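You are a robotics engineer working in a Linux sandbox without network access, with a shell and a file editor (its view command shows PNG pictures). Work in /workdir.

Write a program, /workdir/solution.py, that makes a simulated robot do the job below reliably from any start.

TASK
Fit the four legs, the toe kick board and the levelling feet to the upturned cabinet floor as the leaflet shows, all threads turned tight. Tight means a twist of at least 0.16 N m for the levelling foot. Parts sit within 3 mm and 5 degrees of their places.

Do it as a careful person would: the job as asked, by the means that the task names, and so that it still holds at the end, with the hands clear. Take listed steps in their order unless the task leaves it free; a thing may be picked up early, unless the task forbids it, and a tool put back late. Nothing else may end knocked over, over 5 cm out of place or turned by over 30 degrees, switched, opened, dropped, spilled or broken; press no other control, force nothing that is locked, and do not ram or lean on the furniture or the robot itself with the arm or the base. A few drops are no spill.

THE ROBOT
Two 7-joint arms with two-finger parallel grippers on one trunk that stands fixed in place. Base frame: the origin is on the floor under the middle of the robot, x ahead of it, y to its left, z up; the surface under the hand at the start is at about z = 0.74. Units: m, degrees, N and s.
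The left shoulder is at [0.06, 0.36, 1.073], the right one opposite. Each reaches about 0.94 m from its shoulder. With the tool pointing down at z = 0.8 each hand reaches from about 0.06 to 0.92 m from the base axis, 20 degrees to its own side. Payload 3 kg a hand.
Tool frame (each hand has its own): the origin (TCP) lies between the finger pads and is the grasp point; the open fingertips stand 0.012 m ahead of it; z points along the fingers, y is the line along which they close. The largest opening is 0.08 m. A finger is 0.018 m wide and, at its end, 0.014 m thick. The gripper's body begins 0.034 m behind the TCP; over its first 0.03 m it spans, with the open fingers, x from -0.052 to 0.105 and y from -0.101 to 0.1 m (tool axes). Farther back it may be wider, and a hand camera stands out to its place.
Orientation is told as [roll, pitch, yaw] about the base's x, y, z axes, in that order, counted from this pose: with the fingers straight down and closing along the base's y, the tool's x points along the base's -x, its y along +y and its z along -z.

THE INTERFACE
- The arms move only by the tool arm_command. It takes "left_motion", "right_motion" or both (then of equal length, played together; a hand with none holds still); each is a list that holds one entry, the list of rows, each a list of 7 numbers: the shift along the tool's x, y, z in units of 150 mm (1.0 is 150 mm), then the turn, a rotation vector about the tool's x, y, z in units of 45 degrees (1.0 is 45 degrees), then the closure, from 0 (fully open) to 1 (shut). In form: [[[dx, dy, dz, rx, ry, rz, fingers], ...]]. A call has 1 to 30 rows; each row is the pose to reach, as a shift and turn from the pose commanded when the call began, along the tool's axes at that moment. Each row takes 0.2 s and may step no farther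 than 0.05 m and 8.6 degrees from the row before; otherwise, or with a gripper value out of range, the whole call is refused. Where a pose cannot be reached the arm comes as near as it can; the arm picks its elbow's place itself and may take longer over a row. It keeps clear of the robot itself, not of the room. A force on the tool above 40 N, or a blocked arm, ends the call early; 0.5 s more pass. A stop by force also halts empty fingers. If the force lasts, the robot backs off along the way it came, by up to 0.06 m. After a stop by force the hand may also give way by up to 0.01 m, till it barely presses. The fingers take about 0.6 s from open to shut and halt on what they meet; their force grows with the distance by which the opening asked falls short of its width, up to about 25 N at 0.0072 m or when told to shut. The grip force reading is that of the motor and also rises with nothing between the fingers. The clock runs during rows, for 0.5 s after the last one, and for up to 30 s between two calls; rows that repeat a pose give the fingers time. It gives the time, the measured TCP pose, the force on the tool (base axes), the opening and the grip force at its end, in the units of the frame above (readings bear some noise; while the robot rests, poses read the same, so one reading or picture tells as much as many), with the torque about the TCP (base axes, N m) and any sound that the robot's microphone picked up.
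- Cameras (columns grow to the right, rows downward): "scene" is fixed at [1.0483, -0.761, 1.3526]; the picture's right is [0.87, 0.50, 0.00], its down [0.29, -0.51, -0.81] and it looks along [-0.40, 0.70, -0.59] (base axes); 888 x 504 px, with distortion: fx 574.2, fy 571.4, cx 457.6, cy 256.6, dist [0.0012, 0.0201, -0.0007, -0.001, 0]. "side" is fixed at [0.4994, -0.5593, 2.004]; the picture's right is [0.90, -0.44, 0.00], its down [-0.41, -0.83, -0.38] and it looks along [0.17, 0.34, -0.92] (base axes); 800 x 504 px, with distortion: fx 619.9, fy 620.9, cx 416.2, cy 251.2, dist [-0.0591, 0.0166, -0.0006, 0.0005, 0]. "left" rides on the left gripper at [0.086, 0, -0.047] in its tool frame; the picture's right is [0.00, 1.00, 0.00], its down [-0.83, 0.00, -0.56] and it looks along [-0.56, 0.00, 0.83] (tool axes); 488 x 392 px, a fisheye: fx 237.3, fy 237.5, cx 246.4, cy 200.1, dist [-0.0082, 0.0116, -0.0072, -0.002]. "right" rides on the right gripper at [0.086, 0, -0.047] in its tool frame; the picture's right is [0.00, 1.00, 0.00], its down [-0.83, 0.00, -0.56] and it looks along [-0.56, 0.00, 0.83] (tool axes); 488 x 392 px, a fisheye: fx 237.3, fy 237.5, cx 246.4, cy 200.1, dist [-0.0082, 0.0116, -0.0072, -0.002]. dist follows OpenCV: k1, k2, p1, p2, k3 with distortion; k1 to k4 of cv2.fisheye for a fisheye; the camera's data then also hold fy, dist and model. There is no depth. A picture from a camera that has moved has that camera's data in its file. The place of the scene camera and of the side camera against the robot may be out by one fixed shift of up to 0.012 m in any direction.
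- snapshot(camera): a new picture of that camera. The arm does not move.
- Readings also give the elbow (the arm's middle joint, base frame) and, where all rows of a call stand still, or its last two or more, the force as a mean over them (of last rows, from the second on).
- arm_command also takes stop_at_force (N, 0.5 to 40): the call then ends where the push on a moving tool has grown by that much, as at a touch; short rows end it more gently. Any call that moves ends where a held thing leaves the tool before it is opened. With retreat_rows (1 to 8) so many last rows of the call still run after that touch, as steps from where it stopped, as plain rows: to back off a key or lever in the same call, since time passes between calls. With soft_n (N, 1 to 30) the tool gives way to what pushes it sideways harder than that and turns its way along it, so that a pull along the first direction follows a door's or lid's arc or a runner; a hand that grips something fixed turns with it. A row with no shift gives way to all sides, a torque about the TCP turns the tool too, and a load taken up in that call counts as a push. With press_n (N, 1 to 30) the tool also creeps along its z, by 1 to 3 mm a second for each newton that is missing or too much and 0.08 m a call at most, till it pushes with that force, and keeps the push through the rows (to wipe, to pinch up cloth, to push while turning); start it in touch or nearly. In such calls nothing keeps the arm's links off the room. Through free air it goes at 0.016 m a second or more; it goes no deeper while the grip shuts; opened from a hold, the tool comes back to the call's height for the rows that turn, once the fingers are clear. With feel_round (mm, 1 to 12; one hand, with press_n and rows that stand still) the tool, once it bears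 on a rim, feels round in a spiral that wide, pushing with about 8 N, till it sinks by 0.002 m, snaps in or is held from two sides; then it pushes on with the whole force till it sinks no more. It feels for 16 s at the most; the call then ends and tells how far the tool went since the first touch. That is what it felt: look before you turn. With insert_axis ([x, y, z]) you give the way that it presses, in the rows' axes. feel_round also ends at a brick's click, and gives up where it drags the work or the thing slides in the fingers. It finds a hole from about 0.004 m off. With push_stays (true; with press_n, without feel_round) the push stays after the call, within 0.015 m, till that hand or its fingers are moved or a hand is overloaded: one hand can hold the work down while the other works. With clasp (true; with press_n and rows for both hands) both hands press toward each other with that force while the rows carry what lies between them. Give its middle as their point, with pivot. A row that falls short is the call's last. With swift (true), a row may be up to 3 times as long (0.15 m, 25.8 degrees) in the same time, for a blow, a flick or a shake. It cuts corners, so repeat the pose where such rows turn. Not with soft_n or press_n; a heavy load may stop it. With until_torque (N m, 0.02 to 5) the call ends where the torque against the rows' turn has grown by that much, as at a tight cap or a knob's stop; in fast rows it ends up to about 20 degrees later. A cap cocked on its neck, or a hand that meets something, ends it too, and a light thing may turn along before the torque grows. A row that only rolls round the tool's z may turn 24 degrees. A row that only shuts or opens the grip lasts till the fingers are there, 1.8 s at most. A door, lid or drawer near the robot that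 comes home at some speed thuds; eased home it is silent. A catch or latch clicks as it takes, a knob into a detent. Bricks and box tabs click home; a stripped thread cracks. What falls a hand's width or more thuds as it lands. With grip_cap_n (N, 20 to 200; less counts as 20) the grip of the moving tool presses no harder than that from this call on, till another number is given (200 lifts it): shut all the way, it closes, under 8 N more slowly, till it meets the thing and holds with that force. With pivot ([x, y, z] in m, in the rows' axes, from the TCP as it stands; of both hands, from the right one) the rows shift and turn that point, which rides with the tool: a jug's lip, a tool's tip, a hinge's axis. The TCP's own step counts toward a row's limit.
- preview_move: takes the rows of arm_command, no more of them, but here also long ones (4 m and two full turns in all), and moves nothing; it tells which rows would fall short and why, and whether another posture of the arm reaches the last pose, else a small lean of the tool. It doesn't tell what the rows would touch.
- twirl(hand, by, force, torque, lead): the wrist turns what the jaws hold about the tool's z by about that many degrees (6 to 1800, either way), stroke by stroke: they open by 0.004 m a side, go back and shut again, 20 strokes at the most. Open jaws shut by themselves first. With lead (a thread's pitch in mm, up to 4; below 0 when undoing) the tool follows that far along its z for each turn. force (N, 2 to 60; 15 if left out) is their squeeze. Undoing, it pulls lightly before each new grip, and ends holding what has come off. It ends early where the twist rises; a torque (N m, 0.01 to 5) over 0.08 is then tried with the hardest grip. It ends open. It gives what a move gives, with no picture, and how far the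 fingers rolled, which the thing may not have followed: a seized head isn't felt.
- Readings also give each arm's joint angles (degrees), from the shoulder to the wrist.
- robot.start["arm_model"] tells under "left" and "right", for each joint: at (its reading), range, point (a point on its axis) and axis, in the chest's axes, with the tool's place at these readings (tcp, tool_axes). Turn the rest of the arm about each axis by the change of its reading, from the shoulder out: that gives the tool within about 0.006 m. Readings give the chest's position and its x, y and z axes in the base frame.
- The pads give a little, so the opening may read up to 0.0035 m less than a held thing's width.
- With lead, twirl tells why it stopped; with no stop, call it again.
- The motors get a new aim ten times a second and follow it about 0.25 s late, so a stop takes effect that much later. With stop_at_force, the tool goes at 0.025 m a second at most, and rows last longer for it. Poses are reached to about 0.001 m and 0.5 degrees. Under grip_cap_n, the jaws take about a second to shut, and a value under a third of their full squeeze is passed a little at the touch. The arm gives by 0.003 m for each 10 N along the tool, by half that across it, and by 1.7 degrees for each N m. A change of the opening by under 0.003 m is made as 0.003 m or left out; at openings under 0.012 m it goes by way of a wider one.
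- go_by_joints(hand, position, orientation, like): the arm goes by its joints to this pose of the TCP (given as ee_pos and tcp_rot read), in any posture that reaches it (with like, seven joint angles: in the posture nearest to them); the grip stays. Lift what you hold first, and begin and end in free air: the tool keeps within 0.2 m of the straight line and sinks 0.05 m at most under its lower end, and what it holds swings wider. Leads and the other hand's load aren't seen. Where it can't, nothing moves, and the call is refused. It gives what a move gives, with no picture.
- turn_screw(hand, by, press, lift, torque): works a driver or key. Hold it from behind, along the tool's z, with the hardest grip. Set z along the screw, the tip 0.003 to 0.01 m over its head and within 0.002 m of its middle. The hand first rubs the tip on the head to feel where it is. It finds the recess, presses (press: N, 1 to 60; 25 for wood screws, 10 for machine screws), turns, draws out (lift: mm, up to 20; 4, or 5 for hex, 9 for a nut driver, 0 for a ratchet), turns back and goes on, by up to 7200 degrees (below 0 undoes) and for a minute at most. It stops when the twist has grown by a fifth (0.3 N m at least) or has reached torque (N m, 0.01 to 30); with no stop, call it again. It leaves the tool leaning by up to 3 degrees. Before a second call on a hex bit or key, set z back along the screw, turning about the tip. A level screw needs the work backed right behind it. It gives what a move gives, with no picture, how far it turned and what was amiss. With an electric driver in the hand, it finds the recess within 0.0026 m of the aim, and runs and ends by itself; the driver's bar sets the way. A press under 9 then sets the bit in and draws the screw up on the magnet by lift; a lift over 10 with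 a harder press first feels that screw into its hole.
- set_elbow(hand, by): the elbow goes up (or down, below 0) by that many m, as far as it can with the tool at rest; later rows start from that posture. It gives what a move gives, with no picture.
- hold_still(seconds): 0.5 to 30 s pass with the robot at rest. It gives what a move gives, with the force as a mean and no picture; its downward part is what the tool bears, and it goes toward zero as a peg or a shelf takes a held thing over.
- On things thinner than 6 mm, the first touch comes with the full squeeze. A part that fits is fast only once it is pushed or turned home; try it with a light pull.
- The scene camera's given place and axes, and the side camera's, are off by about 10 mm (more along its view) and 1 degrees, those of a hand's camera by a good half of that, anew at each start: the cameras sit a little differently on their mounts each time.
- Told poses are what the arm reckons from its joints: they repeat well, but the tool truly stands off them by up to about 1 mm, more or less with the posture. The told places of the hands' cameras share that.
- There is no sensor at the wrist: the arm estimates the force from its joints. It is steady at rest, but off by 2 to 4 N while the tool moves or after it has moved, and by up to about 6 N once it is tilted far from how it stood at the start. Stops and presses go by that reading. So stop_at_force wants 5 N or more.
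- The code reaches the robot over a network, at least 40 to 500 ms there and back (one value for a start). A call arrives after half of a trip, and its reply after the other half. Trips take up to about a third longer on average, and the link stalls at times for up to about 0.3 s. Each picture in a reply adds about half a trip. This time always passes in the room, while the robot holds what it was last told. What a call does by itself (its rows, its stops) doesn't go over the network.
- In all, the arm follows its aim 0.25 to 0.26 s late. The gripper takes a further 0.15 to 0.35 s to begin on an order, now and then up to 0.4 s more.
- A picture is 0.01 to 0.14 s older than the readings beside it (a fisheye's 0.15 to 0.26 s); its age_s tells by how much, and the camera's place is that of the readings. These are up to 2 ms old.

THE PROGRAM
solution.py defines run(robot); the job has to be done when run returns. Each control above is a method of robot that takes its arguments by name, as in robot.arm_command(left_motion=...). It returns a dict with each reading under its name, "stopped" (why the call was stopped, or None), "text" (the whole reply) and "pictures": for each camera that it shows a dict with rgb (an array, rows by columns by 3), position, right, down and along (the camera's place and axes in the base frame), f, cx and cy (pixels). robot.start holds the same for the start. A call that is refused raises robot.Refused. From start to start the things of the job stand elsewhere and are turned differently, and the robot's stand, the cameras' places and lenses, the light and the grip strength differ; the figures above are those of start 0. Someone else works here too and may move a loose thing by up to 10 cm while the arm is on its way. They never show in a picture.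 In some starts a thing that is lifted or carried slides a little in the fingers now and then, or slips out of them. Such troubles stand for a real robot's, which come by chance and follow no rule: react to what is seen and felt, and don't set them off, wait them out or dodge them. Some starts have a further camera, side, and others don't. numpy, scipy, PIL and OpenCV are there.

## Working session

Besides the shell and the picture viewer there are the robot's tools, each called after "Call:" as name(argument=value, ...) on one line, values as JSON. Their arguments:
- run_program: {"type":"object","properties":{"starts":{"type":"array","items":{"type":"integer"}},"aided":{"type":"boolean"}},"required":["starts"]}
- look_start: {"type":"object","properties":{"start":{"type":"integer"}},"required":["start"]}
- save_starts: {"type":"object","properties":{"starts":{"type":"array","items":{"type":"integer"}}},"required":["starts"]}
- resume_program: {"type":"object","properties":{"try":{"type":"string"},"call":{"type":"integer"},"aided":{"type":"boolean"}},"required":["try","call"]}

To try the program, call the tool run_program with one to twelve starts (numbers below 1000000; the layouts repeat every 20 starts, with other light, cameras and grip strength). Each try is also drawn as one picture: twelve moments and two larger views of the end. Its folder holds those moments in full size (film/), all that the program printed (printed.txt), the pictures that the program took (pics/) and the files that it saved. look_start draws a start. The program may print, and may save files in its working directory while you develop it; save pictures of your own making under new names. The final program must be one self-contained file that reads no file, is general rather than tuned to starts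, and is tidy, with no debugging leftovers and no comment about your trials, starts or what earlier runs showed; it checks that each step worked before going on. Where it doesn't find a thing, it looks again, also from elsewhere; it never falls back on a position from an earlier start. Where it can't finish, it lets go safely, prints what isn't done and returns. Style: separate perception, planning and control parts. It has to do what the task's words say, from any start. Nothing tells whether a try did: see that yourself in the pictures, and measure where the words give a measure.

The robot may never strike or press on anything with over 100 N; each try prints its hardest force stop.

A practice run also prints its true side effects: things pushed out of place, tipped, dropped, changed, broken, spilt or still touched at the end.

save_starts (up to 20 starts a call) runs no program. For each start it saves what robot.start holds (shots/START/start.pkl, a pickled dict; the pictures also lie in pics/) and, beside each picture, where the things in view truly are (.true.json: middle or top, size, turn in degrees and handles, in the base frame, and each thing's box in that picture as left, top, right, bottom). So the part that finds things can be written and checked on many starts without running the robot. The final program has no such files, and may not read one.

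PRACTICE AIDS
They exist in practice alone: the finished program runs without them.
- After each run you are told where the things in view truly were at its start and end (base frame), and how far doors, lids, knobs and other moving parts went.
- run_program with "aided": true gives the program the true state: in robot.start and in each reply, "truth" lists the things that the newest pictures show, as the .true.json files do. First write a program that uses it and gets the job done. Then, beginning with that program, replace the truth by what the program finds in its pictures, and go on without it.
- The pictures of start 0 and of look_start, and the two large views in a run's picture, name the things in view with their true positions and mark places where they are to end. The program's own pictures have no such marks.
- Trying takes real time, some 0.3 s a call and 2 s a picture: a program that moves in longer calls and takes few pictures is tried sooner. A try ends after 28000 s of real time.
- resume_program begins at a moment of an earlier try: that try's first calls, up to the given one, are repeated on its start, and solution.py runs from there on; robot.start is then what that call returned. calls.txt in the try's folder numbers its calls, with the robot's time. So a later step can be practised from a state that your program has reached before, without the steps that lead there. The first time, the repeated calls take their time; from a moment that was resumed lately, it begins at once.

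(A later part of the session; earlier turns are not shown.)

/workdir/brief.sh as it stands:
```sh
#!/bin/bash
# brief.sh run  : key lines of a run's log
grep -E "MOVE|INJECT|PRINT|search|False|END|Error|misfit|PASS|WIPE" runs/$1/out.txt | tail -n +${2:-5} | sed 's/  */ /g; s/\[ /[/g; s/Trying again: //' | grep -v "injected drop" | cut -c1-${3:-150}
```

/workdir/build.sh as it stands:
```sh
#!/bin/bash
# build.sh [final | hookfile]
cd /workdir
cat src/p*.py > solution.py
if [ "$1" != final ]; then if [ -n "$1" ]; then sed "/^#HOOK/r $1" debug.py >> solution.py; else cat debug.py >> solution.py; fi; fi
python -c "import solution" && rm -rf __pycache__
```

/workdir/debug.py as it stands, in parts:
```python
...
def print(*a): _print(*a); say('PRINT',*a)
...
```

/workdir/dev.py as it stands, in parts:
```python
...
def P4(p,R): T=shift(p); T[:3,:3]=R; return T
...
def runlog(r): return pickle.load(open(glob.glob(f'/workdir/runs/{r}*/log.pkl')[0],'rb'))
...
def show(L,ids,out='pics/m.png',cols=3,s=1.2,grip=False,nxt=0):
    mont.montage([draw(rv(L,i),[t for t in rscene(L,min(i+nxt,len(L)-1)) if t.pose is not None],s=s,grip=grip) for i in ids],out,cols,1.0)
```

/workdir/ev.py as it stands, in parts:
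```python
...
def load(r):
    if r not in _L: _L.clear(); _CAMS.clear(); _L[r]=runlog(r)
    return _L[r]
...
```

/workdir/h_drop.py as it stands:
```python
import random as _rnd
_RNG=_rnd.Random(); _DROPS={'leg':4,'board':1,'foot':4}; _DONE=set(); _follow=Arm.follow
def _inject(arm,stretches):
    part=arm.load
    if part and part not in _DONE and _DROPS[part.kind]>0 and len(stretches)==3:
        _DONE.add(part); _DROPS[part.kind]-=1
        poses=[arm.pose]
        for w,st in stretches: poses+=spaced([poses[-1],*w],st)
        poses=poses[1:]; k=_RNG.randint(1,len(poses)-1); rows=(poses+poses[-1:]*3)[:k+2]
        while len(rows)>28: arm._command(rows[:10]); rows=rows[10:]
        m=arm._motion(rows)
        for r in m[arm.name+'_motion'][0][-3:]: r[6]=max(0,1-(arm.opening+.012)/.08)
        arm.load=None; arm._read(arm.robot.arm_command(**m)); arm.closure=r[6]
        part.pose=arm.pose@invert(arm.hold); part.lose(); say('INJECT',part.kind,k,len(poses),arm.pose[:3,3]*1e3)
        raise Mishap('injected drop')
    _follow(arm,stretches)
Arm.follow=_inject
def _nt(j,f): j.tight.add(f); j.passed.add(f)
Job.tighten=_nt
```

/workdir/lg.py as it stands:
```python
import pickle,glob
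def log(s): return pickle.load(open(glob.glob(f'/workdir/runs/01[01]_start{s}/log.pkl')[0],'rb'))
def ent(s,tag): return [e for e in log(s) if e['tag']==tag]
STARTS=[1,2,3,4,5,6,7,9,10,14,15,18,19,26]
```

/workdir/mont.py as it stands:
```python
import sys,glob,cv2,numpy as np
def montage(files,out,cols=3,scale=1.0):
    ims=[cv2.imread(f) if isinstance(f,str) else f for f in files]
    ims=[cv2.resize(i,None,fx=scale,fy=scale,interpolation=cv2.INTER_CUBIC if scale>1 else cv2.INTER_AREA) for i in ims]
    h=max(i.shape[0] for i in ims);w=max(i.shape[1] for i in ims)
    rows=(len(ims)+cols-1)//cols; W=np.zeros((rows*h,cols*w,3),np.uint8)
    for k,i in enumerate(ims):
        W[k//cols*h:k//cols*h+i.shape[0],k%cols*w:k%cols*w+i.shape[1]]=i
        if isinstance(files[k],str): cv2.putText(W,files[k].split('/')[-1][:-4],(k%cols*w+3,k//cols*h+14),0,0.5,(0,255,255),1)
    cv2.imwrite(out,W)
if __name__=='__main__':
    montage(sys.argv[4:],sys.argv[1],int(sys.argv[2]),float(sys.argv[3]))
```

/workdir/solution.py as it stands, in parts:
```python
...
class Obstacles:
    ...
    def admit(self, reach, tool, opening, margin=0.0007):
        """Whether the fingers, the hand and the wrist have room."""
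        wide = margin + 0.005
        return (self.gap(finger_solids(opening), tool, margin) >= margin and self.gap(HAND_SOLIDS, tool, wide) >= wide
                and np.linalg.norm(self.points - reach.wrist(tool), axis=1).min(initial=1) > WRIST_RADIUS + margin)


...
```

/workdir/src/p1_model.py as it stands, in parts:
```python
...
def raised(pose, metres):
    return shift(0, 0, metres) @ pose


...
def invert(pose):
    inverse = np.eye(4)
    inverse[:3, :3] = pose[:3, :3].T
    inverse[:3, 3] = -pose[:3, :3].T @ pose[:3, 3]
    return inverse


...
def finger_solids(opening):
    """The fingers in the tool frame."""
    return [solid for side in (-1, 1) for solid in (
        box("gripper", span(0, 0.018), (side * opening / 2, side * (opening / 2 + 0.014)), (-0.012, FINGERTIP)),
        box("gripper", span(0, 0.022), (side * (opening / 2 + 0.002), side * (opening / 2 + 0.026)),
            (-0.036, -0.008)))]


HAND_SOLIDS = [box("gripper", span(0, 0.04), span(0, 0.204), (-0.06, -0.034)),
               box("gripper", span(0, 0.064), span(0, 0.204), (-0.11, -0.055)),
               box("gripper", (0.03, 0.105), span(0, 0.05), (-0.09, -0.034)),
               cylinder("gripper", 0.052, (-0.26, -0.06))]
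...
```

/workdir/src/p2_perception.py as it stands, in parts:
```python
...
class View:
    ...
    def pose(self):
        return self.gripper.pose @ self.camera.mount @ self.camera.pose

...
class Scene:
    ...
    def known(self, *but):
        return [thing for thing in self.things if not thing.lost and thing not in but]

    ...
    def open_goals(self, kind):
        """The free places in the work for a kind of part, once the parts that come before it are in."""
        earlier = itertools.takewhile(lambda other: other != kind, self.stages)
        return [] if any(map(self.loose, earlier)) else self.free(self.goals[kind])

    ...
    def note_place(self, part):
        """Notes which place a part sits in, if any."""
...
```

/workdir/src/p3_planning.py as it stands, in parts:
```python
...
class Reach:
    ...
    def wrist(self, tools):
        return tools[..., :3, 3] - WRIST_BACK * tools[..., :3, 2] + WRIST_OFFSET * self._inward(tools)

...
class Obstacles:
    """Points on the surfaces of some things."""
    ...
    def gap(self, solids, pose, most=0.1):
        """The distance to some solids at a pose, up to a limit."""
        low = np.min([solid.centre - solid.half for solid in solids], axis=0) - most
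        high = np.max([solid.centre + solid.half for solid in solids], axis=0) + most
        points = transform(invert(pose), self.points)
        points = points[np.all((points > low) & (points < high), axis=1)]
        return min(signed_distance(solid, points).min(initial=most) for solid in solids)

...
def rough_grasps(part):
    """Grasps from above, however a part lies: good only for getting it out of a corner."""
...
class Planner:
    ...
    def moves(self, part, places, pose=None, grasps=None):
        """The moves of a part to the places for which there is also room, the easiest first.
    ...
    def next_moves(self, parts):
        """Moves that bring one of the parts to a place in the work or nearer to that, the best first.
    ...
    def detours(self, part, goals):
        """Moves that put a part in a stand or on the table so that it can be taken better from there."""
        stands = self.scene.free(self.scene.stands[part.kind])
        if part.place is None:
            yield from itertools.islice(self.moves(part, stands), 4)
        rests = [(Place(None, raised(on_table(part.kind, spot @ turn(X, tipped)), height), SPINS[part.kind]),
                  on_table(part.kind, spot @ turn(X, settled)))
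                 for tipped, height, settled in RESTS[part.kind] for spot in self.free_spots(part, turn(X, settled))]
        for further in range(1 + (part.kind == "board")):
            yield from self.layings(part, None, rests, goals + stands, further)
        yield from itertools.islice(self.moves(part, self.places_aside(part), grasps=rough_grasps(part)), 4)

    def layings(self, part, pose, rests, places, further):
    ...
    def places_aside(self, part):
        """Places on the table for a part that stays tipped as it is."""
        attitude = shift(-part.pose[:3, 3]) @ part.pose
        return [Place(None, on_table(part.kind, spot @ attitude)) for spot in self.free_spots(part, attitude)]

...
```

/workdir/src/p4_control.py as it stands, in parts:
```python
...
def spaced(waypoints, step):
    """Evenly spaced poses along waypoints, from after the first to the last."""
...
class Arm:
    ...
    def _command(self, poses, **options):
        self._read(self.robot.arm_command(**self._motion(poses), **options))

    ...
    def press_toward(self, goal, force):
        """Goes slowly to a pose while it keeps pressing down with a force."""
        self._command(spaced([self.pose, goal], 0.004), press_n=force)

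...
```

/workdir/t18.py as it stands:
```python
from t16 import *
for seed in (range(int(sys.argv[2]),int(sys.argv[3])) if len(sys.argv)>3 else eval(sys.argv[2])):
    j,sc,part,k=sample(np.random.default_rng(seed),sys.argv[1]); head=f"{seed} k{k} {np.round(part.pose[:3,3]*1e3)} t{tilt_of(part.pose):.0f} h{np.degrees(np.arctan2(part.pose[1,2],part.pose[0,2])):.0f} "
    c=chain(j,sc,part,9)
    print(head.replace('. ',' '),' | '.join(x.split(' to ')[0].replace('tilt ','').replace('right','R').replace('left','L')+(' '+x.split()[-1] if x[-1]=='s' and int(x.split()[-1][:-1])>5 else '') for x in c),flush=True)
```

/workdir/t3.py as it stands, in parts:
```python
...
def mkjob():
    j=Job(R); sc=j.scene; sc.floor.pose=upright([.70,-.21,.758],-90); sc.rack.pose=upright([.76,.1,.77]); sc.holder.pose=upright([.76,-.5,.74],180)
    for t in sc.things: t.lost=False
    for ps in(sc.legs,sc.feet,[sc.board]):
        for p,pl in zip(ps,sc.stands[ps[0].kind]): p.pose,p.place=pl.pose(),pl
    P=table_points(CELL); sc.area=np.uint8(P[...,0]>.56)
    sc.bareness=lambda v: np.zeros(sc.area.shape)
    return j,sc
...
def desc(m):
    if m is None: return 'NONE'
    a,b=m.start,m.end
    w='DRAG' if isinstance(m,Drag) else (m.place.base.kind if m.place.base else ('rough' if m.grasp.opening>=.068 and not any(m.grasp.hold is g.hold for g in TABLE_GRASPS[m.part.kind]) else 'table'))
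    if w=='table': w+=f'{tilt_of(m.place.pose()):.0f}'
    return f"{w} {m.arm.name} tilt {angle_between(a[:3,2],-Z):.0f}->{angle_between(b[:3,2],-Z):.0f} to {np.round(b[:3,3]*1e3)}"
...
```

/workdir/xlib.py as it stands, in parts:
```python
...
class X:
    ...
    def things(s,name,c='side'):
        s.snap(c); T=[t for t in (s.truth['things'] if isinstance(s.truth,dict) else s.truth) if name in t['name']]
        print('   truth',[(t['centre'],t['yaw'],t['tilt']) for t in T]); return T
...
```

```bash
cd /workdir && python - <<'E'
p='src/p3_planning.py'; s=open(p).read()
s=s.replace('''        yield from itertools.islice(self.moves(part, self.places_aside(part), grasps=rough_grasps(part)), 4)
''','''        grasps = rough_grasps(part)
        for place in self.places_aside(part):
            yield from itertools.islice(self.moves(part, [place], grasps=grasps), 2)
''')
open(p,'w').write(s)
p='src/p4_control.py'; s=open(p).read()
s=s.replace("self._command(spaced([self.pose, goal], 0.004), press_n=force)","self._command(spaced([self.pose, goal], 0.004), press_n=force, insert_axis=list(-self.pose[2, :3]))")
open(p,'w').write(s)
p='h_drop.py'; s=open(p).read()
s=s.replace("{'leg':4,'board':1,'foot':4}","{'leg':1,'board':1,'foot':2}")
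s=s.replace("if part and part not in _DONE and _DROPS[part.kind]>0 and len(stretches)==3:\n        _DONE.add(part); _DROPS[part.kind]-=1",
"if part and part not in _DONE and len(stretches)==3 and (_DONE.add(part) or _RNG.random()<_DROPS[part.kind]/(1+sum(p not in _DONE for p in _JOB[0].scene.stages[part.kind]))):\n        _DROPS[part.kind]-=1")
open(p,'w').write(s)
E
timeout 300 python t18.py foot "[13]"; ./build.sh h_drop.py
```

```text
13 k3 [864 -81 753.] t180 h-89  CLEAR foot rack R 0->0 | CLEAR leg rack R 0->0 | CLEAR foot rack R 5->5 | CLEAR board holder R 0->0 | CLEAR leg rack R 10->10 | rough R 30->30 | rough R 0->0 7s | rough R 0->0 7s | rough R 0->0 7s | LONG
```

Call:
run_program(starts=[8,9,11], aided=true)

```text
start 8: the program ran to its end; ended at 1130 s after 517 calls; force stops 0; side effects: none; picture: runs/022_start8/film.png
truly, at the start (base frame, m): cabinet floor middle [0.813, -0.205, 0.76], turned -101.0 degrees; cabinet leg middle [0.655, 0.135, 0.798], turned -90.0 degrees; cabinet leg middle [0.725, 0.135, 0.798], turned -90.0 degrees; cabinet leg middle [0.795, 0.135, 0.798], turned -90.0 degrees; cabinet leg middle [0.865, 0.135, 0.798], turned -90.0 degrees; toe kick board middle [0.76, -0.473, 0.794], turned 180.0 degrees; levelling foot middle [0.655, 0.065, 0.765], turned -90.0 degrees; levelling foot middle [0.725, 0.065, 0.765], turned -90.0 degrees; levelling foot middle [0.795, 0.065, 0.765], turned -90.0 degrees; levelling foot middle [0.865, 0.065, 0.765], turned -90.0 degrees
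truly, at the end (base frame, m): cabinet floor middle [0.701, -0.212, 0.76], turned -92.0 degrees; cabinet leg middle [0.624, -0.314, 0.808], turned -92.0 degrees; cabinet leg middle [0.773, -0.319, 0.808], turned -92.0 degrees; cabinet leg middle [0.779, -0.109, 0.808], turned -92.0 degrees; cabinet leg middle [0.629, -0.105, 0.808], turned -94.0 degrees; toe kick board middle [0.789, -0.215, 0.804], turned -92.0 degrees; levelling foot middle [0.624, -0.314, 0.86], turned -121.0 degrees; levelling foot middle [0.773, -0.319, 0.86], turned -173.0 degrees; levelling foot middle [0.629, -0.105, 0.86], turned -126.0 degrees; levelling foot middle [0.779, -0.109, 0.86], turned 14.0 degrees
Trying again: the leg left the fingers
Trying again: injected drop
Trying again: the leg left the fingers
Trying again: injected drop
Trying again: injected drop
Trying again: there is no room where the right hand was to go
Trying another way: there is no way to put the part down as it is held
Trying again: injected drop

start 9: the program ran to its end; ended at 753 s after 409 calls; force stops 0; side effects: none; picture: runs/022_start9/film.png
truly, at the start (base frame, m): cabinet floor middle [0.751, -0.239, 0.76], turned -76.0 degrees; cabinet leg middle [0.655, 0.135, 0.798], turned -90.0 degrees; cabinet leg middle [0.725, 0.135, 0.798], turned -90.0 degrees; cabinet leg middle [0.795, 0.135, 0.798], turned -90.0 degrees; cabinet leg middle [0.865, 0.135, 0.798], turned -90.0 degrees; toe kick board middle [0.76, -0.473, 0.794], turned 180.0 degrees; levelling foot middle [0.655, 0.065, 0.765], turned -90.0 degrees; levelling foot middle [0.725, 0.065, 0.765], turned -90.0 degrees; levelling foot middle [0.795, 0.065, 0.765], turned -90.0 degrees; levelling foot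 middle [0.865, 0.065, 0.765], turned -90.0 degrees
truly, at the end (base frame, m): cabinet floor middle [0.699, -0.218, 0.76], turned -91.0 degrees; cabinet leg middle [0.623, -0.322, 0.808], turned -91.0 degrees; cabinet leg middle [0.773, -0.324, 0.808], turned -91.0 degrees; cabinet leg middle [0.626, -0.112, 0.808], turned -90.0 degrees; cabinet leg middle [0.776, -0.114, 0.808], turned 89.0 degrees; toe kick board middle [0.787, -0.22, 0.804], turned -91.0 degrees; levelling foot middle [0.623, -0.322, 0.86], turned -121.0 degrees; levelling foot middle [0.773, -0.324, 0.86], turned -119.0 degrees; levelling foot middle [0.626, -0.112, 0.86], turned -105.0 degrees; levelling foot middle [0.776, -0.114, 0.86], turned -91.0 degrees
Trying again: injected drop
Trying again: injected drop
Trying again: injected drop
Trying again: injected drop

start 11: the program ran to its end; ended at 1230 s after 492 calls; force stops 0; side effects: none; picture: runs/022_start11/film.png
truly, at the start (base frame, m): cabinet floor middle [0.771, -0.168, 0.76], turned -76.0 degrees; cabinet leg middle [0.655, 0.135, 0.798], turned -90.0 degrees; cabinet leg middle [0.725, 0.135, 0.798], turned -90.0 degrees; cabinet leg middle [0.795, 0.135, 0.798], turned -90.0 degrees; cabinet leg middle [0.865, 0.135, 0.798], turned -90.0 degrees; toe kick board middle [0.76, -0.473, 0.794], turned 180.0 degrees; levelling foot middle [0.655, 0.065, 0.765], turned -90.0 degrees; levelling foot middle [0.725, 0.065, 0.765], turned -90.0 degrees; levelling foot middle [0.795, 0.065, 0.765], turned -90.0 degrees; levelling foot middle [0.865, 0.065, 0.765], turned -90.0 degrees
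truly, at the end (base frame, m): cabinet floor middle [0.697, -0.205, 0.76], turned -90.0 degrees; cabinet leg middle [0.772, -0.31, 0.808], turned -90.0 degrees; cabinet leg middle [0.622, -0.311, 0.808], turned -90.0 degrees; cabinet leg middle [0.621, -0.1, 0.808], turned -90.0 degrees; cabinet leg middle [0.771, -0.099, 0.808], turned -90.0 degrees; toe kick board middle [0.784, -0.204, 0.804], turned -90.0 degrees; levelling foot middle [0.622, -0.311, 0.86], turned -129.0 degrees; levelling foot middle [0.772, -0.31, 0.86], turned -120.0 degrees; levelling foot middle [0.621, -0.1, 0.86], turned -150.0 degrees; levelling foot middle [0.681, 0.279, 0.758], turned 4.0 degrees
Trying again: injected drop
Trying again: injected drop
Trying again: injected drop
Trying again: injected drop
Trying again: the floor is not where it was
Trying another way: there is no way to put the part down as it is held
Not done, since a floor is not to be found: 4 x foot
```

```bash
cd /workdir; ./brief.sh 022_start8 8 140 | grep -v misfit; echo -----; ./brief.sh 022_start11 8 140 | grep -v misfit
```

```text
 111.3 MOVE call 38 floor right cost 0.26 [717.2 -291.4 778.6] tilt 0 roll -62 -> [621.1 -312.9 778.6] tilt 0 roll -50 table
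 140.9 MOVE call 48 leg right cost 0.02 [653.1 138.9 818.4] tilt 0 roll -55 -> [623.4 -314.3 828.8] tilt 0 roll -21 floor
 174.1 MOVE call 68 leg right cost 0.82 [725.2 136.3 818.3] tilt 10 roll -52 -> [773.8 -317.3 828.5] tilt 10 roll -18 floor
 193.3 PRINT the leg left the fingers
 214.4 v29 search leg True q-1.00/0 [757.1 -175.7 803.3] err[-0.9 1.3 0.3] y97.5/-90 t0.3/0 
 214.4 MOVE call 87 leg right cost 0.00 [757. -175.7 823.3] tilt 0 roll -52 -> [773.6 -317.4 828.4] tilt 0 roll -50 floor
 257.7 MOVE call 111 leg left cost 0.01 [792.7 137.9 818.1] tilt 1 roll 32 -> [628.2 -104.5 829.2] tilt 0 roll 53 floor
 276.4 INJECT leg 9 12 [627.7 -103.6 881.5]
 302.1 v41 search leg True q-1.00/0 [656.4 -60. 803.4] err[-0.6 1. 0.4] y12.9/-90 t0.6/0 
 302.1 MOVE call 131 leg right cost 0.00 [656.5 -60.2 823.4] tilt 1 roll -44 -> [778.9 -106.5 828.6] tilt 0 roll -51 floor
 342.9 MOVE call 153 leg left cost 0.94 [863.3 139. 820.6] tilt 15 roll 29 -> [629.1 -104. 831.3] tilt 15 roll 54 floor
 362.0 PRINT the leg left the fingers
 388.0 v53 search leg True q-1.00/0 [726.4 -13.7 768.5] err[-1.6 1.3 0.5] y21.4/4 t66.2/65 
 388.0 MOVE call 173 leg right cost 4.49 [724.7 7.3 781.9] tilt 28 roll 3 -> [627.5 -106.5 833.3] tilt 40 roll 11 floor
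 442.4 MOVE call 202 board right cost 0.15 [759.3 -498.6 818.5] tilt 0 roll -33 -> [815.9 -212.7 828.3] tilt 0 roll 33 floor
 462.8 INJECT board 16 21 [817.3 -213. 958.4]
 485.8 v69 search board True q0.89/20 [894.8 -260.5 774. ] err[-0.2 1.5 0. ] y-90.5/-91 t90.2/90 
 511.3 v73 search board True q0.89/18 [895. -260. 773.9] err[0. 2. -0.1] y-90.8/-91 t90.4/90 
 511.3 MOVE call 231 board right cost 7.20 [898.4 -155. 785.7] tilt 30 roll 115 -> [646.1 -845. 802.1] tilt 25 roll 4 table
 532.4 MOVE LAY [646.1 -845. 802.1] tilt 145
 566.4 v78 refit rack False q0.00/1 [758. 101.8 770.1] y0.2 t0.0
 566.4 v78 search board True q0.88/20 [706.6 -741.4 774.7] err[-0.4 1.6 0.7] y87.7/87 t90.1/90 
 566.4 MOVE call 254 board right cost 13.20 [708.6 -636.4 786.8] tilt 65 roll -139 -> [632.8 -810.9 784.5] tilt 30 roll -33 table
 593.4 MOVE LAY [632.8 -810.9 784.5] tilt 5
 624.2 v83 refit rack False q0.00/1 [758. 101.8 770.1] y0.2 t0.0
 624.2 v83 search board True q0.87/20 [672.5 -714.9 764.3] err[-0.5 1.1 -0.7] y-116.5/-117 t35.8/36 
 624.2 MOVE call 275 board right cost 2.53 [678.1 -717.8 803.4] tilt 27 roll 50 -> [815.4 -210.5 828.1] tilt 0 roll 32 floor
 702.1 MOVE call 315 foot right cost 0.10 [652.9 66.3 783.1] tilt 0 roll -50 -> [623.8 -312.2 879.1] tilt 1 roll -51 leg
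 735.1 MOVE call 335 foot right cost 0.35 [724.8 65.8 785.2] tilt 5 roll -47 -> [773.1 -316. 881.9] tilt 4 roll -45 leg
 754.2 INJECT foot 12 18 [758.7 -212.1 923.9]
 774.1 v107 search foot True q0.94/15 [688.6 -178.1 777.7] err[-0.4 0.9 1.7] y30.9/-47 t179.4/180 
 774.1 MOVE call 354 foot right cost 0.32 [688.5 -178. 774.4] tilt 0 roll -61 -> [680. -640. 755.3] tilt 0 roll -21 table
 797.7 MOVE LAY [680. -640. 755.3] tilt 179
 828.1 v112 refit rack False q0.00/1 [758.2 102.4 769.8] y0.1 t0.1
 828.1 v112 search foot True q0.89/15 [679. -640.7 760. ] err[-1. 1.3 2. ] y-142.8/-47 t176.0/180 
 828.1 MOVE call 374 foot right cost 9.90 [678.1 -640.6 771.7] tilt 65 roll -103 -> [671.6 -625.5 781.2] tilt 35 roll -101 table
 852.3 MOVE LAY [671.6 -625.5 781.2] tilt 80
 879.4 v117 refit rack False q0.00/1 [758.2 102.4 769.8] y0.1 t0.1
 879.4 v117 search foot True q0.87/15 [673.7 -633.6 765.5] err[-1.3 2.4 0.5] y78.0/30 t92.7/94 
 879.4 MOVE call 394 foot right cost 7.51 [680.1 -643.5 764.9] tilt 33 roll -74 -> [772.6 -314.7 871.9] tilt 58 roll -2 leg
 899.9 PRINT there is no room where the right hand was to go
 899.9 PRINT Trying another way: there is no way to put the part down as it is held
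 899.9 MOVE LAY [685. -636.1 765.4] tilt 93
 930.5 v124 refit rack False q0.00/1 [758.2 102.4 769.8] y0.1 t0.1
 930.5 v124 search foot True q0.83/15 [679.3 -646. 766. ] err[-0.7 1. 1. ] y169.6/119 t93.7/94 
 930.5 MOVE call 417 foot right cost 7.16 [689. -639.3 765.2] tilt 44 roll 6 -> [772.6 -314.8 871.9] tilt 48 roll 24 leg
 972.0 MOVE call 439 foot left cost 0.38 [792.7 67.4 785.2] tilt 4 roll 52 -> [627.5 -105. 881.1] tilt 6 roll 38 leg
1004.8 MOVE call 459 foot left cost 2.36 [862.5 65.9 784.7] tilt 20 roll 33 -> [777.3 -108.5 880.1] tilt 20 roll 47 leg
1022.9 INJECT foot 11 13 [777.9 -110.4 922.5]
1049.8 v142 search foot True q0.84/15 [673.3 12.1 756.3] err[-0.7 1.1 -0.7] y178.7/-39 t53.4/56 
1075.9 v146 search foot True q0.86/10 [675.3 10.6 756.1] err[1.3 -0.4 -0.9] y177.9/-39 t52.9/56 
1075.9 MOVE call 489 foot left cost 3.59 [665.5 1.7 771.5] tilt 28 roll -11 -> [774.8 -105.1 878.9] tilt 35 roll 47 leg
1129.8 END cpu 109
-----
 174.0 v23 search board True q0.86/18 [758.7 -471.6 795.1] err[-1.3 1.4 1.1] y-179.9/180 t0.1/0 
 174.0 v23 search holder True q0.96/6 [758.8 -499.7 740.7] y-179.8 t0.0 
 174.0 MOVE call 56 floor right cost 0.25 [723.2 -285.1 777.6] tilt 0 roll -37 -> [619.8 -309.7 777.7] tilt 0 roll -50 table
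 204.8 MOVE call 66 leg right cost 0.02 [652. 134.9 818.3] tilt 0 roll -70 -> [772. -309. 828.4] tilt 0 roll -34 floor
 242.5 MOVE call 86 leg right cost 0.84 [725.5 135.4 818.3] tilt 10 roll -52 -> [622.6 -310.5 828.4] tilt 10 roll -17 floor
 284.1 MOVE call 107 leg left cost 0.01 [795. 135.8 818.4] tilt 0 roll 32 -> [621.1 -99.7 828.3] tilt 0 roll 55 floor
 320.2 MOVE call 127 leg left cost 1.45 [865.1 135.5 820.3] tilt 15 roll 29 -> [770.7 -99. 831.1] tilt 15 roll 48 floor
 340.3 INJECT leg 10 11 [770.5 -99.6 878.2]
 371.5 v49 search leg True q-1.00/0 [763.5 -102.2 816.6] err[-1.5 0.8 0.6] y-170.7/-89 t10.6/11 
 371.5 MOVE call 148 leg right cost 0.09 [760.4 -104.1 836.2] tilt 6 roll -40 -> [771.1 -98.9 828.6] tilt 5 roll -50 floor
 428.0 MOVE call 176 board right cost 0.16 [758.8 -499.7 818.7] tilt 0 roll -33 -> [811.2 -203.5 828.1] tilt 0 roll 34 floor
 449.2 INJECT board 8 22 [774.6 -411.3 957.9]
 472.4 v65 search board True q0.93/20 [783. -364.1 776.6] err[-1. 0.9 1.6] y-179.2/-179 t20.5/21 
 472.4 MOVE call 195 board right cost 2.81 [833.2 -381.2 808.9] tilt 21 roll -50 -> [810.2 -154.1 828.7] tilt 0 roll 30 floor
 542.2 MOVE call 226 foot right cost 0.13 [653.5 65.1 782.5] tilt 1 roll -80 -> [622.1 -308.2 879.5] tilt 1 roll -50 leg
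 563.1 INJECT foot 5 18 [652.1 30. 921.1]
 591.4 v81 search foot True q0.91/15 [655.2 64.7 762.7] err[0.2 -0.3 -2.3] y0.1/-99 t1.5/0 
 601.3 MOVE call 247 foot right cost 0.10 [655.5 65.5 782.6] tilt 0 roll -51 -> [622. -308.7 878.5] tilt 1 roll -50 leg
 638.2 MOVE call 267 foot right cost 0.37 [724.9 64.9 784.6] tilt 5 roll -47 -> [771.4 -306.1 882.2] tilt 4 roll -49 leg
 679.5 MOVE call 288 foot left cost 0.21 [795.4 65.2 782.7] tilt 4 roll 83 -> [618.7 -102. 879.7] tilt 5 roll 40 leg
 716.5 MOVE call 308 foot left cost 2.15 [862.3 64.8 784.9] tilt 20 roll 51 -> [767.9 -98.3 880.4] tilt 20 roll 31 leg
 735.9 INJECT foot 6 13 [830.6 11. 924. ]
 757.7 v105 search foot False q0.37/15 [833.3 9.8 903.4] err[-33.7 -104.2 117.4] y-9.6/-62 t1.3/64 
 783.5 v109 search foot False q0.46/15 [833.3 9.8 903.4] err[-33.7 -104.2 117.4] y-9.6/-62 t1.3/64 
 809.5 v113 search foot True q0.91/15 [867.4 113.1 784.6] err[0.4 -0.9 -1.4] y98.0/-62 t63.7/64 
 835.0 v117 search foot True q0.96/10 [867.3 113.7 784.7] err[0.3 -0.3 -1.3] y162.4/-62 t62.2/64 
 835.0 MOVE call 358 foot left cost 4.23 [865.1 127.7 796. ] tilt 33 roll -43 -> [767.4 -100.7 877.2] tilt 30 roll -77 leg
 861.9 v120 refit floor False q0.39/1 [696.5 -204.3 759.9] err[-0.5 0.7 -0.1] y-89.9/-90 t0.0/0
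 861.9 PRINT the floor is not where it was
 861.9 PRINT Trying another way: there is no way to put the part down as it is held
 861.9 MOVE LAY [682.2 279.4 774.3] tilt 0
 901.5 v125 search floor False q0.55/6 [696.5 -204.3 759.9] err[-0.5 0.7 -0.1] y-89.9/-90 t0.0/0 
 927.5 v129 search floor False q0.54/6 [696.5 -204.3 759.9] err[-0.5 0.7 -0.1] y-89.9/-90 t0.0/0 
 953.7 v133 search floor False q0.51/6 [696.5 -204.3 759.9] err[-0.5 0.7 -0.1] y-89.9/-90 t0.0/0 
 979.9 v137 search floor True q0.67/6 [695.1 -204.6 760.9] err[-1.9 0.4 0.9] y-89.6/-90 t0.1/0 
1004.5 v141 search floor False q0.56/6 [695.1 -204.6 760.9] err[-1.9 0.4 0.9] y-89.6/-90 t0.1/0 
1032.7 v145 search floor True q0.69/6 [696.5 -204.8 760.1] err[-0.5 0.2 0.1] y-89.9/-90 t0.0/0 
1060.1 v149 search floor False q0.54/6 [696.5 -204.8 760.1] err[-0.5 0.2 0.1] y-89.9/-90 t0.0/0 
1088.0 v153 search floor True q0.66/6 [696.5 -204.1 759.9] err[-0.5 0.9 -0.1] y-89.9/-90 t0.1/0 
1114.7 v157 search floor False q0.56/6 [696.5 -204.1 759.9] err[-0.5 0.9 -0.1] y-89.9/-90 t0.1/0 
1141.0 v161 refit rack False q0.35/1 [760.6 99.9 769. ] y-0.2 t0.1
1141.0 v161 search floor True q0.73/6 [696.8 -201.9 759.8] err[-0.2 3.1 -0.2] y-90.0/-90 t0.0/0 
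1165.8 v165 search floor False q0.57/6 [696.8 -201.9 759.8] err[-0.2 3.1 -0.2] y-90.0/-90 t0.0/0 
1193.6 v169 search floor True q0.69/6 [695.6 -204.4 760.1] err[-1.4 0.6 0.1] y-90.1/-90 t0.0/0 
1220.3 v173 search floor False q0.56/6 [695.6 -204.4 760.1] err[-1.4 0.6 0.1] y-90.1/-90 t0.0/0 
1220.3 PRINT Not done, since a floor is not to be found: 4 x foot
1229.6 END cpu 127
```

```bash
cd /workdir && grep -n -A14 "MOVE call 394" runs/022_start8/out.txt | cut -c1-190; python - <<'E'
from dev import *
L=runlog('022_start11'); show(L,[119,120,122,123,124,125],cols=3,s=1.2)
E
```

```text
246: 879.4 MOVE call 394 foot right cost 7.51 [ 680.1 -643.5  764.9] tilt 33 roll -74 -> [ 772.6 -314.7  871.9] tilt 58 roll -2 leg
247- 890.4   v118 refit foot True q0.67/1 [ 673.4 -633.9  765.8] err[-1.6  2.1  0.8] y78.6/30 t93.4/94
248- 895.6     399 arm_command {'stop_at_force': 10} [0.6804, -0.6435, 0.7653] F [-0.3, 1.4, -0.8] w 0.0741 []
249- 899.9   v119 held foot True q0.83/2 [ 672.6 -633.8  800.3] err[-2.4  2.2  0.3] y78.7/30 t93.4/94 in tool [ 5.5 -0.5  3.4]
250- 899.9 PRINT Trying again: there is no room where the right hand was to go
251- 899.9   v120 held foot True q0.89/2 [ 672.7 -633.9  800.4] err[-2.3  2.1  0.4] y78.7/30 t93.4/94 in tool [ 5.5 -0.5  3.2]
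252- 899.9 PRINT Trying another way: there is no way to put the part down as it is held
253- 899.9 MOVE LAY [ 685.  -636.1  765.4] tilt 93
254- 907.9     405 arm_command {'stop_at_force': 8} [0.6858, -0.6366, 0.7653] F [-1.2, 0.5, 0.8] w 0.0483 []
255- 911.2 FIND foot
256- 930.5   v124 refit floor True q0.96/1 [ 699.4 -209.1  760.1] err[-1.6  2.9  0.1] y-91.5/-92 t0.0/0
257- 930.5   v124 refit rack False q0.00/1 [758.2 102.4 769.8] y0.1 t0.1
258- 930.5   v124 search foot True q0.83/15 [ 679.3 -646.   766. ] err[-0.7  1.   1. ] y169.6/119 t93.7/94 
259- 930.5 MOVE call 417 foot right cost 7.16 [ 689.  -639.3  765.2] tilt 44 roll 6 -> [ 772.6 -314.8  871.9] tilt 48 roll 24 leg
260- 937.8   v125 refit foot True q0.72/1 [ 680.3 -646.1  766.2] err[0.3 0.9 1.2] y169.5/119 t94.5/94
```

View /workdir/pics/m.png

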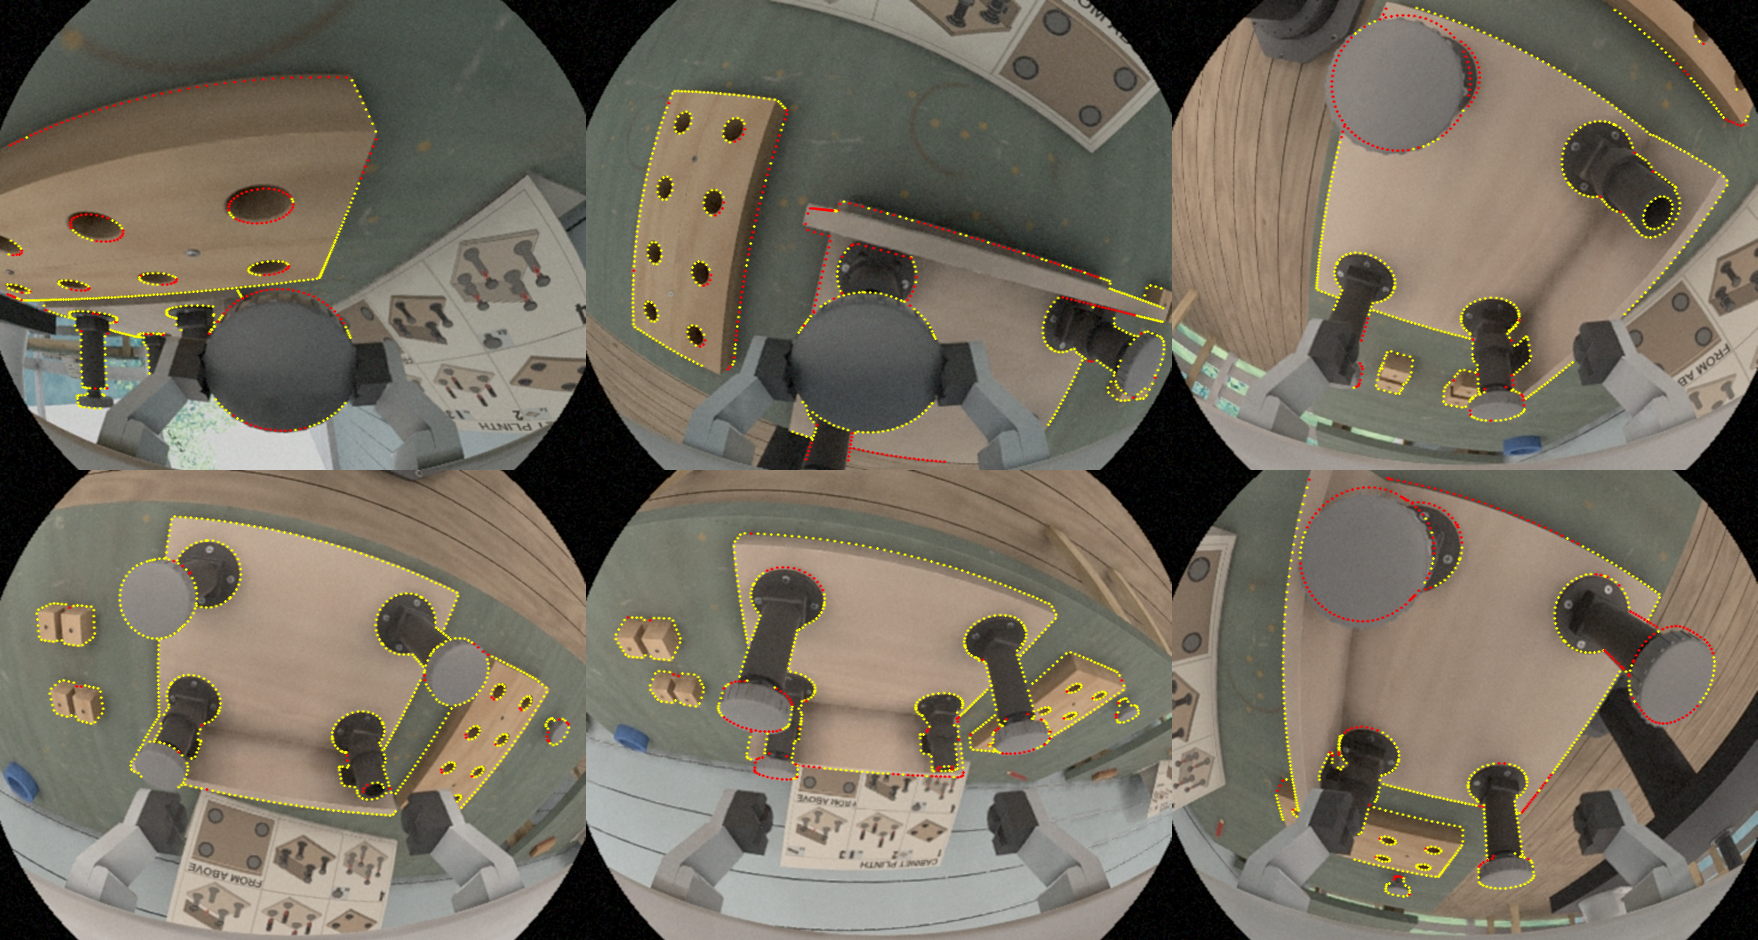

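```bash
cd /workdir && cat > t20.py <<'E'
from t3 import *
def restore(L,i):
    j,sc=mkjob(); e=L[i]
    for t,p,l in zip(sc.things,e['poses'],e['lost']): t.pose,t.lost,t.place=p,l,None
    for _ in range(2):
        for t in sc.things[3:]:
            if t.place is None and not t.lost and (e['load'] is None or t is not sc.things[e['load']]): sc.note_place(t)
    arm=[a for a in j.arms if a.name==e['h']][0]; arm.pose=P4(e['p'],e['R']); arm.opening=e['w']
    if e['load'] is not None: arm.load=sc.things[e['load']]; arm.hold=invert(arm.load.pose)@arm.pose
    return j,sc,arm
if __name__=='__main__':
    L=runlog('022_start8'); j,sc,arm=restore(L,120); part=arm.load
    print([(t.kind,t.place.base.kind if t.place else None) for t in sc.things])
    for m in itertools.islice(j.planner.next_moves([part]),3):
        print(desc(m)); ob=Obstacles(sc.known(part))
        for h in (0,.02,.042):
            T=raised(m.end,h); print(h,ob.gap(finger_solids(arm.opening),T),ob.gap(HAND_SOLIDS,T),np.linalg.norm(ob.points-arm.reach.wrist(T),axis=1).min())
E
python t20.py
```

```text
[('floor', None), ('rack', None), ('holder', None), ('board', 'floor'), ('leg', 'floor'), ('leg', 'floor'), ('leg', 'floor'), ('leg', 'floor'), ('foot', 'leg'), ('foot', None), ('foot', 'rack'), ('foot', 'rack')]
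leg right tilt 33->60 to [ 777. -106.  872.]
0 0.008656533326106414 0.020697363418399728 0.11797770294366935
0.02 0.02561992321855687 0.03860441305819039 0.13025467414219025
0.042 0.047116556027296766 0.04954179150543628 0.1407696952300129
leg right tilt 33->60 to [ 776. -106.  872.]
0 0.008047470669678147 0.021062774221388525 0.09816429481487664
0.02 0.02585767874343064 0.02695572374358203 0.11475594279947174
0.042 0.047246663174358196 0.030534496520773412 0.13342696491387643
leg right tilt 33->60 to [ 777. -106.  872.]
0 0.008653293903036317 0.02782865698729363 0.1365115610586347
0.02 0.02561594651525644 0.03860492314632373 0.1534982820051404
0.042 0.04711201521038567 0.04954286269051622 0.17245695615534026
```

```bash
cd /workdir && cat > t21.py <<'E'
from t20 import *
L=runlog('022_start8')
for i in (119,120):
    j,sc,arm=restore(L,i); part=arm.load
    for pl in sc.open_goals('foot'):
      for m in itertools.islice(j.planner.moves(part,[pl]),2):
        print(desc(m)); ob=Obstacles(sc.known(part))
        for h in (0,.02,.042):
            T=raised(m.end,h); print('  ',h,round(ob.gap(finger_solids(arm.opening),T),4),round(ob.gap(HAND_SOLIDS,T),4),round(np.linalg.norm(ob.points-arm.reach.wrist(T),axis=1).min(),4))
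E
python t21.py; grep -n "^39[4-9]\|^40[0-6]" runs/022_start8/calls.txt
```

```text
leg right tilt 33->60 to [ 771. -316.  872.]
   0 0.0086 0.0175 0.1619
   0.02 0.0259 0.0235 0.1747
   0.042 0.0474 0.0404 0.1899
leg right tilt 33->60 to [ 772. -316.  872.]
   0 0.0086 0.0186 0.1436
   0.02 0.0257 0.0235 0.1603
   0.042 0.0472 0.0284 0.179
leg right tilt 33->60 to [ 776. -106.  872.]
   0 0.0087 0.0208 0.1182
   0.02 0.0257 0.0388 0.1303
   0.042 0.0472 0.0497 0.1408
leg right tilt 33->60 to [ 776. -106.  872.]
   0 0.0082 0.0212 0.0983
   0.02 0.0259 0.027 0.1149
   0.042 0.0474 0.0306 0.1335
leg right tilt 33->60 to [ 627. -102.  872.]
   0 0.0087 0.0292 0.1932
   0.02 0.0257 0.0388 0.2015
   0.042 0.0472 0.0498 0.2116
leg right tilt 33->60 to [ 626. -102.  872.]
   0 0.0087 0.0292 0.2148
   0.02 0.0257 0.0388 0.2177
   0.042 0.0472 0.0497 0.2224
leg right tilt 33->60 to [ 771. -316.  872.]
   0 0.0085 0.0175 0.1617
   0.02 0.0259 0.0234 0.1746
   0.042 0.0472 0.0402 0.1897
leg right tilt 33->60 to [ 772. -316.  872.]
   0 0.0084 0.0186 0.1435
   0.02 0.0256 0.0235 0.1602
   0.042 0.0471 0.0284 0.1789
leg right tilt 33->60 to [ 777. -106.  872.]
   0 0.0087 0.0207 0.118
   0.02 0.0256 0.0386 0.1303
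   0.042 0.0471 0.0495 0.1408
leg right tilt 33->60 to [ 776. -106.  872.]
   0 0.008 0.0211 0.0982
   0.02 0.0259 0.027 0.1148
   0.042 0.0472 0.0305 0.1334
leg right tilt 33->60 to [ 627. -102.  872.]
   0 0.0087 0.029 0.193
   0.02 0.0256 0.0386 0.2013
   0.042 0.0471 0.0496 0.2114
leg right tilt 33->60 to [ 627. -102.  872.]
   0 0.0087 0.029 0.2148
   0.02 0.0256 0.0386 0.2177
   0.042 0.0471 0.0495 0.2224
394:394 883.7 s preview_move
395:395 887.4 s arm_command
396:396 890.4 s arm_command
397:397 890.7 s snapshot
398:398 892.5 s arm_command
399:399 895.6 s arm_command
400:400 897.5 s arm_command
401:401 899.9 s arm_command
402:402 900.2 s snapshot
403:403 900.7 s snapshot
404:404 905.4 s arm_command
405:405 907.9 s arm_command
406:406 909.2 s arm_command
```

```bash
cd /workdir && cat > t21.py <<'E'
from t20 import *
L=runlog('022_start8')
j,sc,arm=restore(L,120); part=arm.load
for t,p in zip(sc.things,L[120]['poses']): t.pose=p
ob=Obstacles(sc.known(part))
for t in sc.things: print(t.kind,np.round(t.pose[:3,3]*1e3),t.lost)
for pl in sc.open_goals('foot'):
    print([(m.yaw,round(m.cost,1),[int(ob.admit(arm.reach,raised(m.end,h),arm.opening)) for h in (0,.042)]) for m in j.planner.moves(part,[pl])])
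E
python t21.py; diff runs/022_start8/solution.py solution.py | head
```

```text
floor [ 699. -209.  758.] False
rack [758. 102. 770.] False
holder [ 760. -499.  740.] False
board [ 815. -212.  804.] False
leg [ 622. -312.  779.] False
leg [ 770. -317.  780.] False
leg [ 777. -106.  779.] False
leg [ 628. -102.  780.] False
foot [ 623. -312.  864.] False
foot [ 676. -638.  800.] False
foot [793.  67. 769.] False
foot [864.  68. 769.] False
[(60, np.float64(5.5), [1, 0]), (120, np.float64(5.7), [1, 1]), (0, np.float64(5.9), [1, 1]), (330, np.float64(7.1), [1, 1])]
[(180, np.float64(5.9), [1, 1]), (210, np.float64(6.0), [1, 1]), (90, np.float64(6.5), [1, 1])]
[(0, np.float64(6.0), [1, 1]), (330, np.float64(6.1), [1, 1]), (240, np.float64(6.1), [1, 1]), (270, np.float64(6.2), [1, 1]), (210, np.float64(6.2), [1, 1]), (300, np.float64(6.2), [1, 1]), (180, np.float64(7.3), [1, 1])]
```

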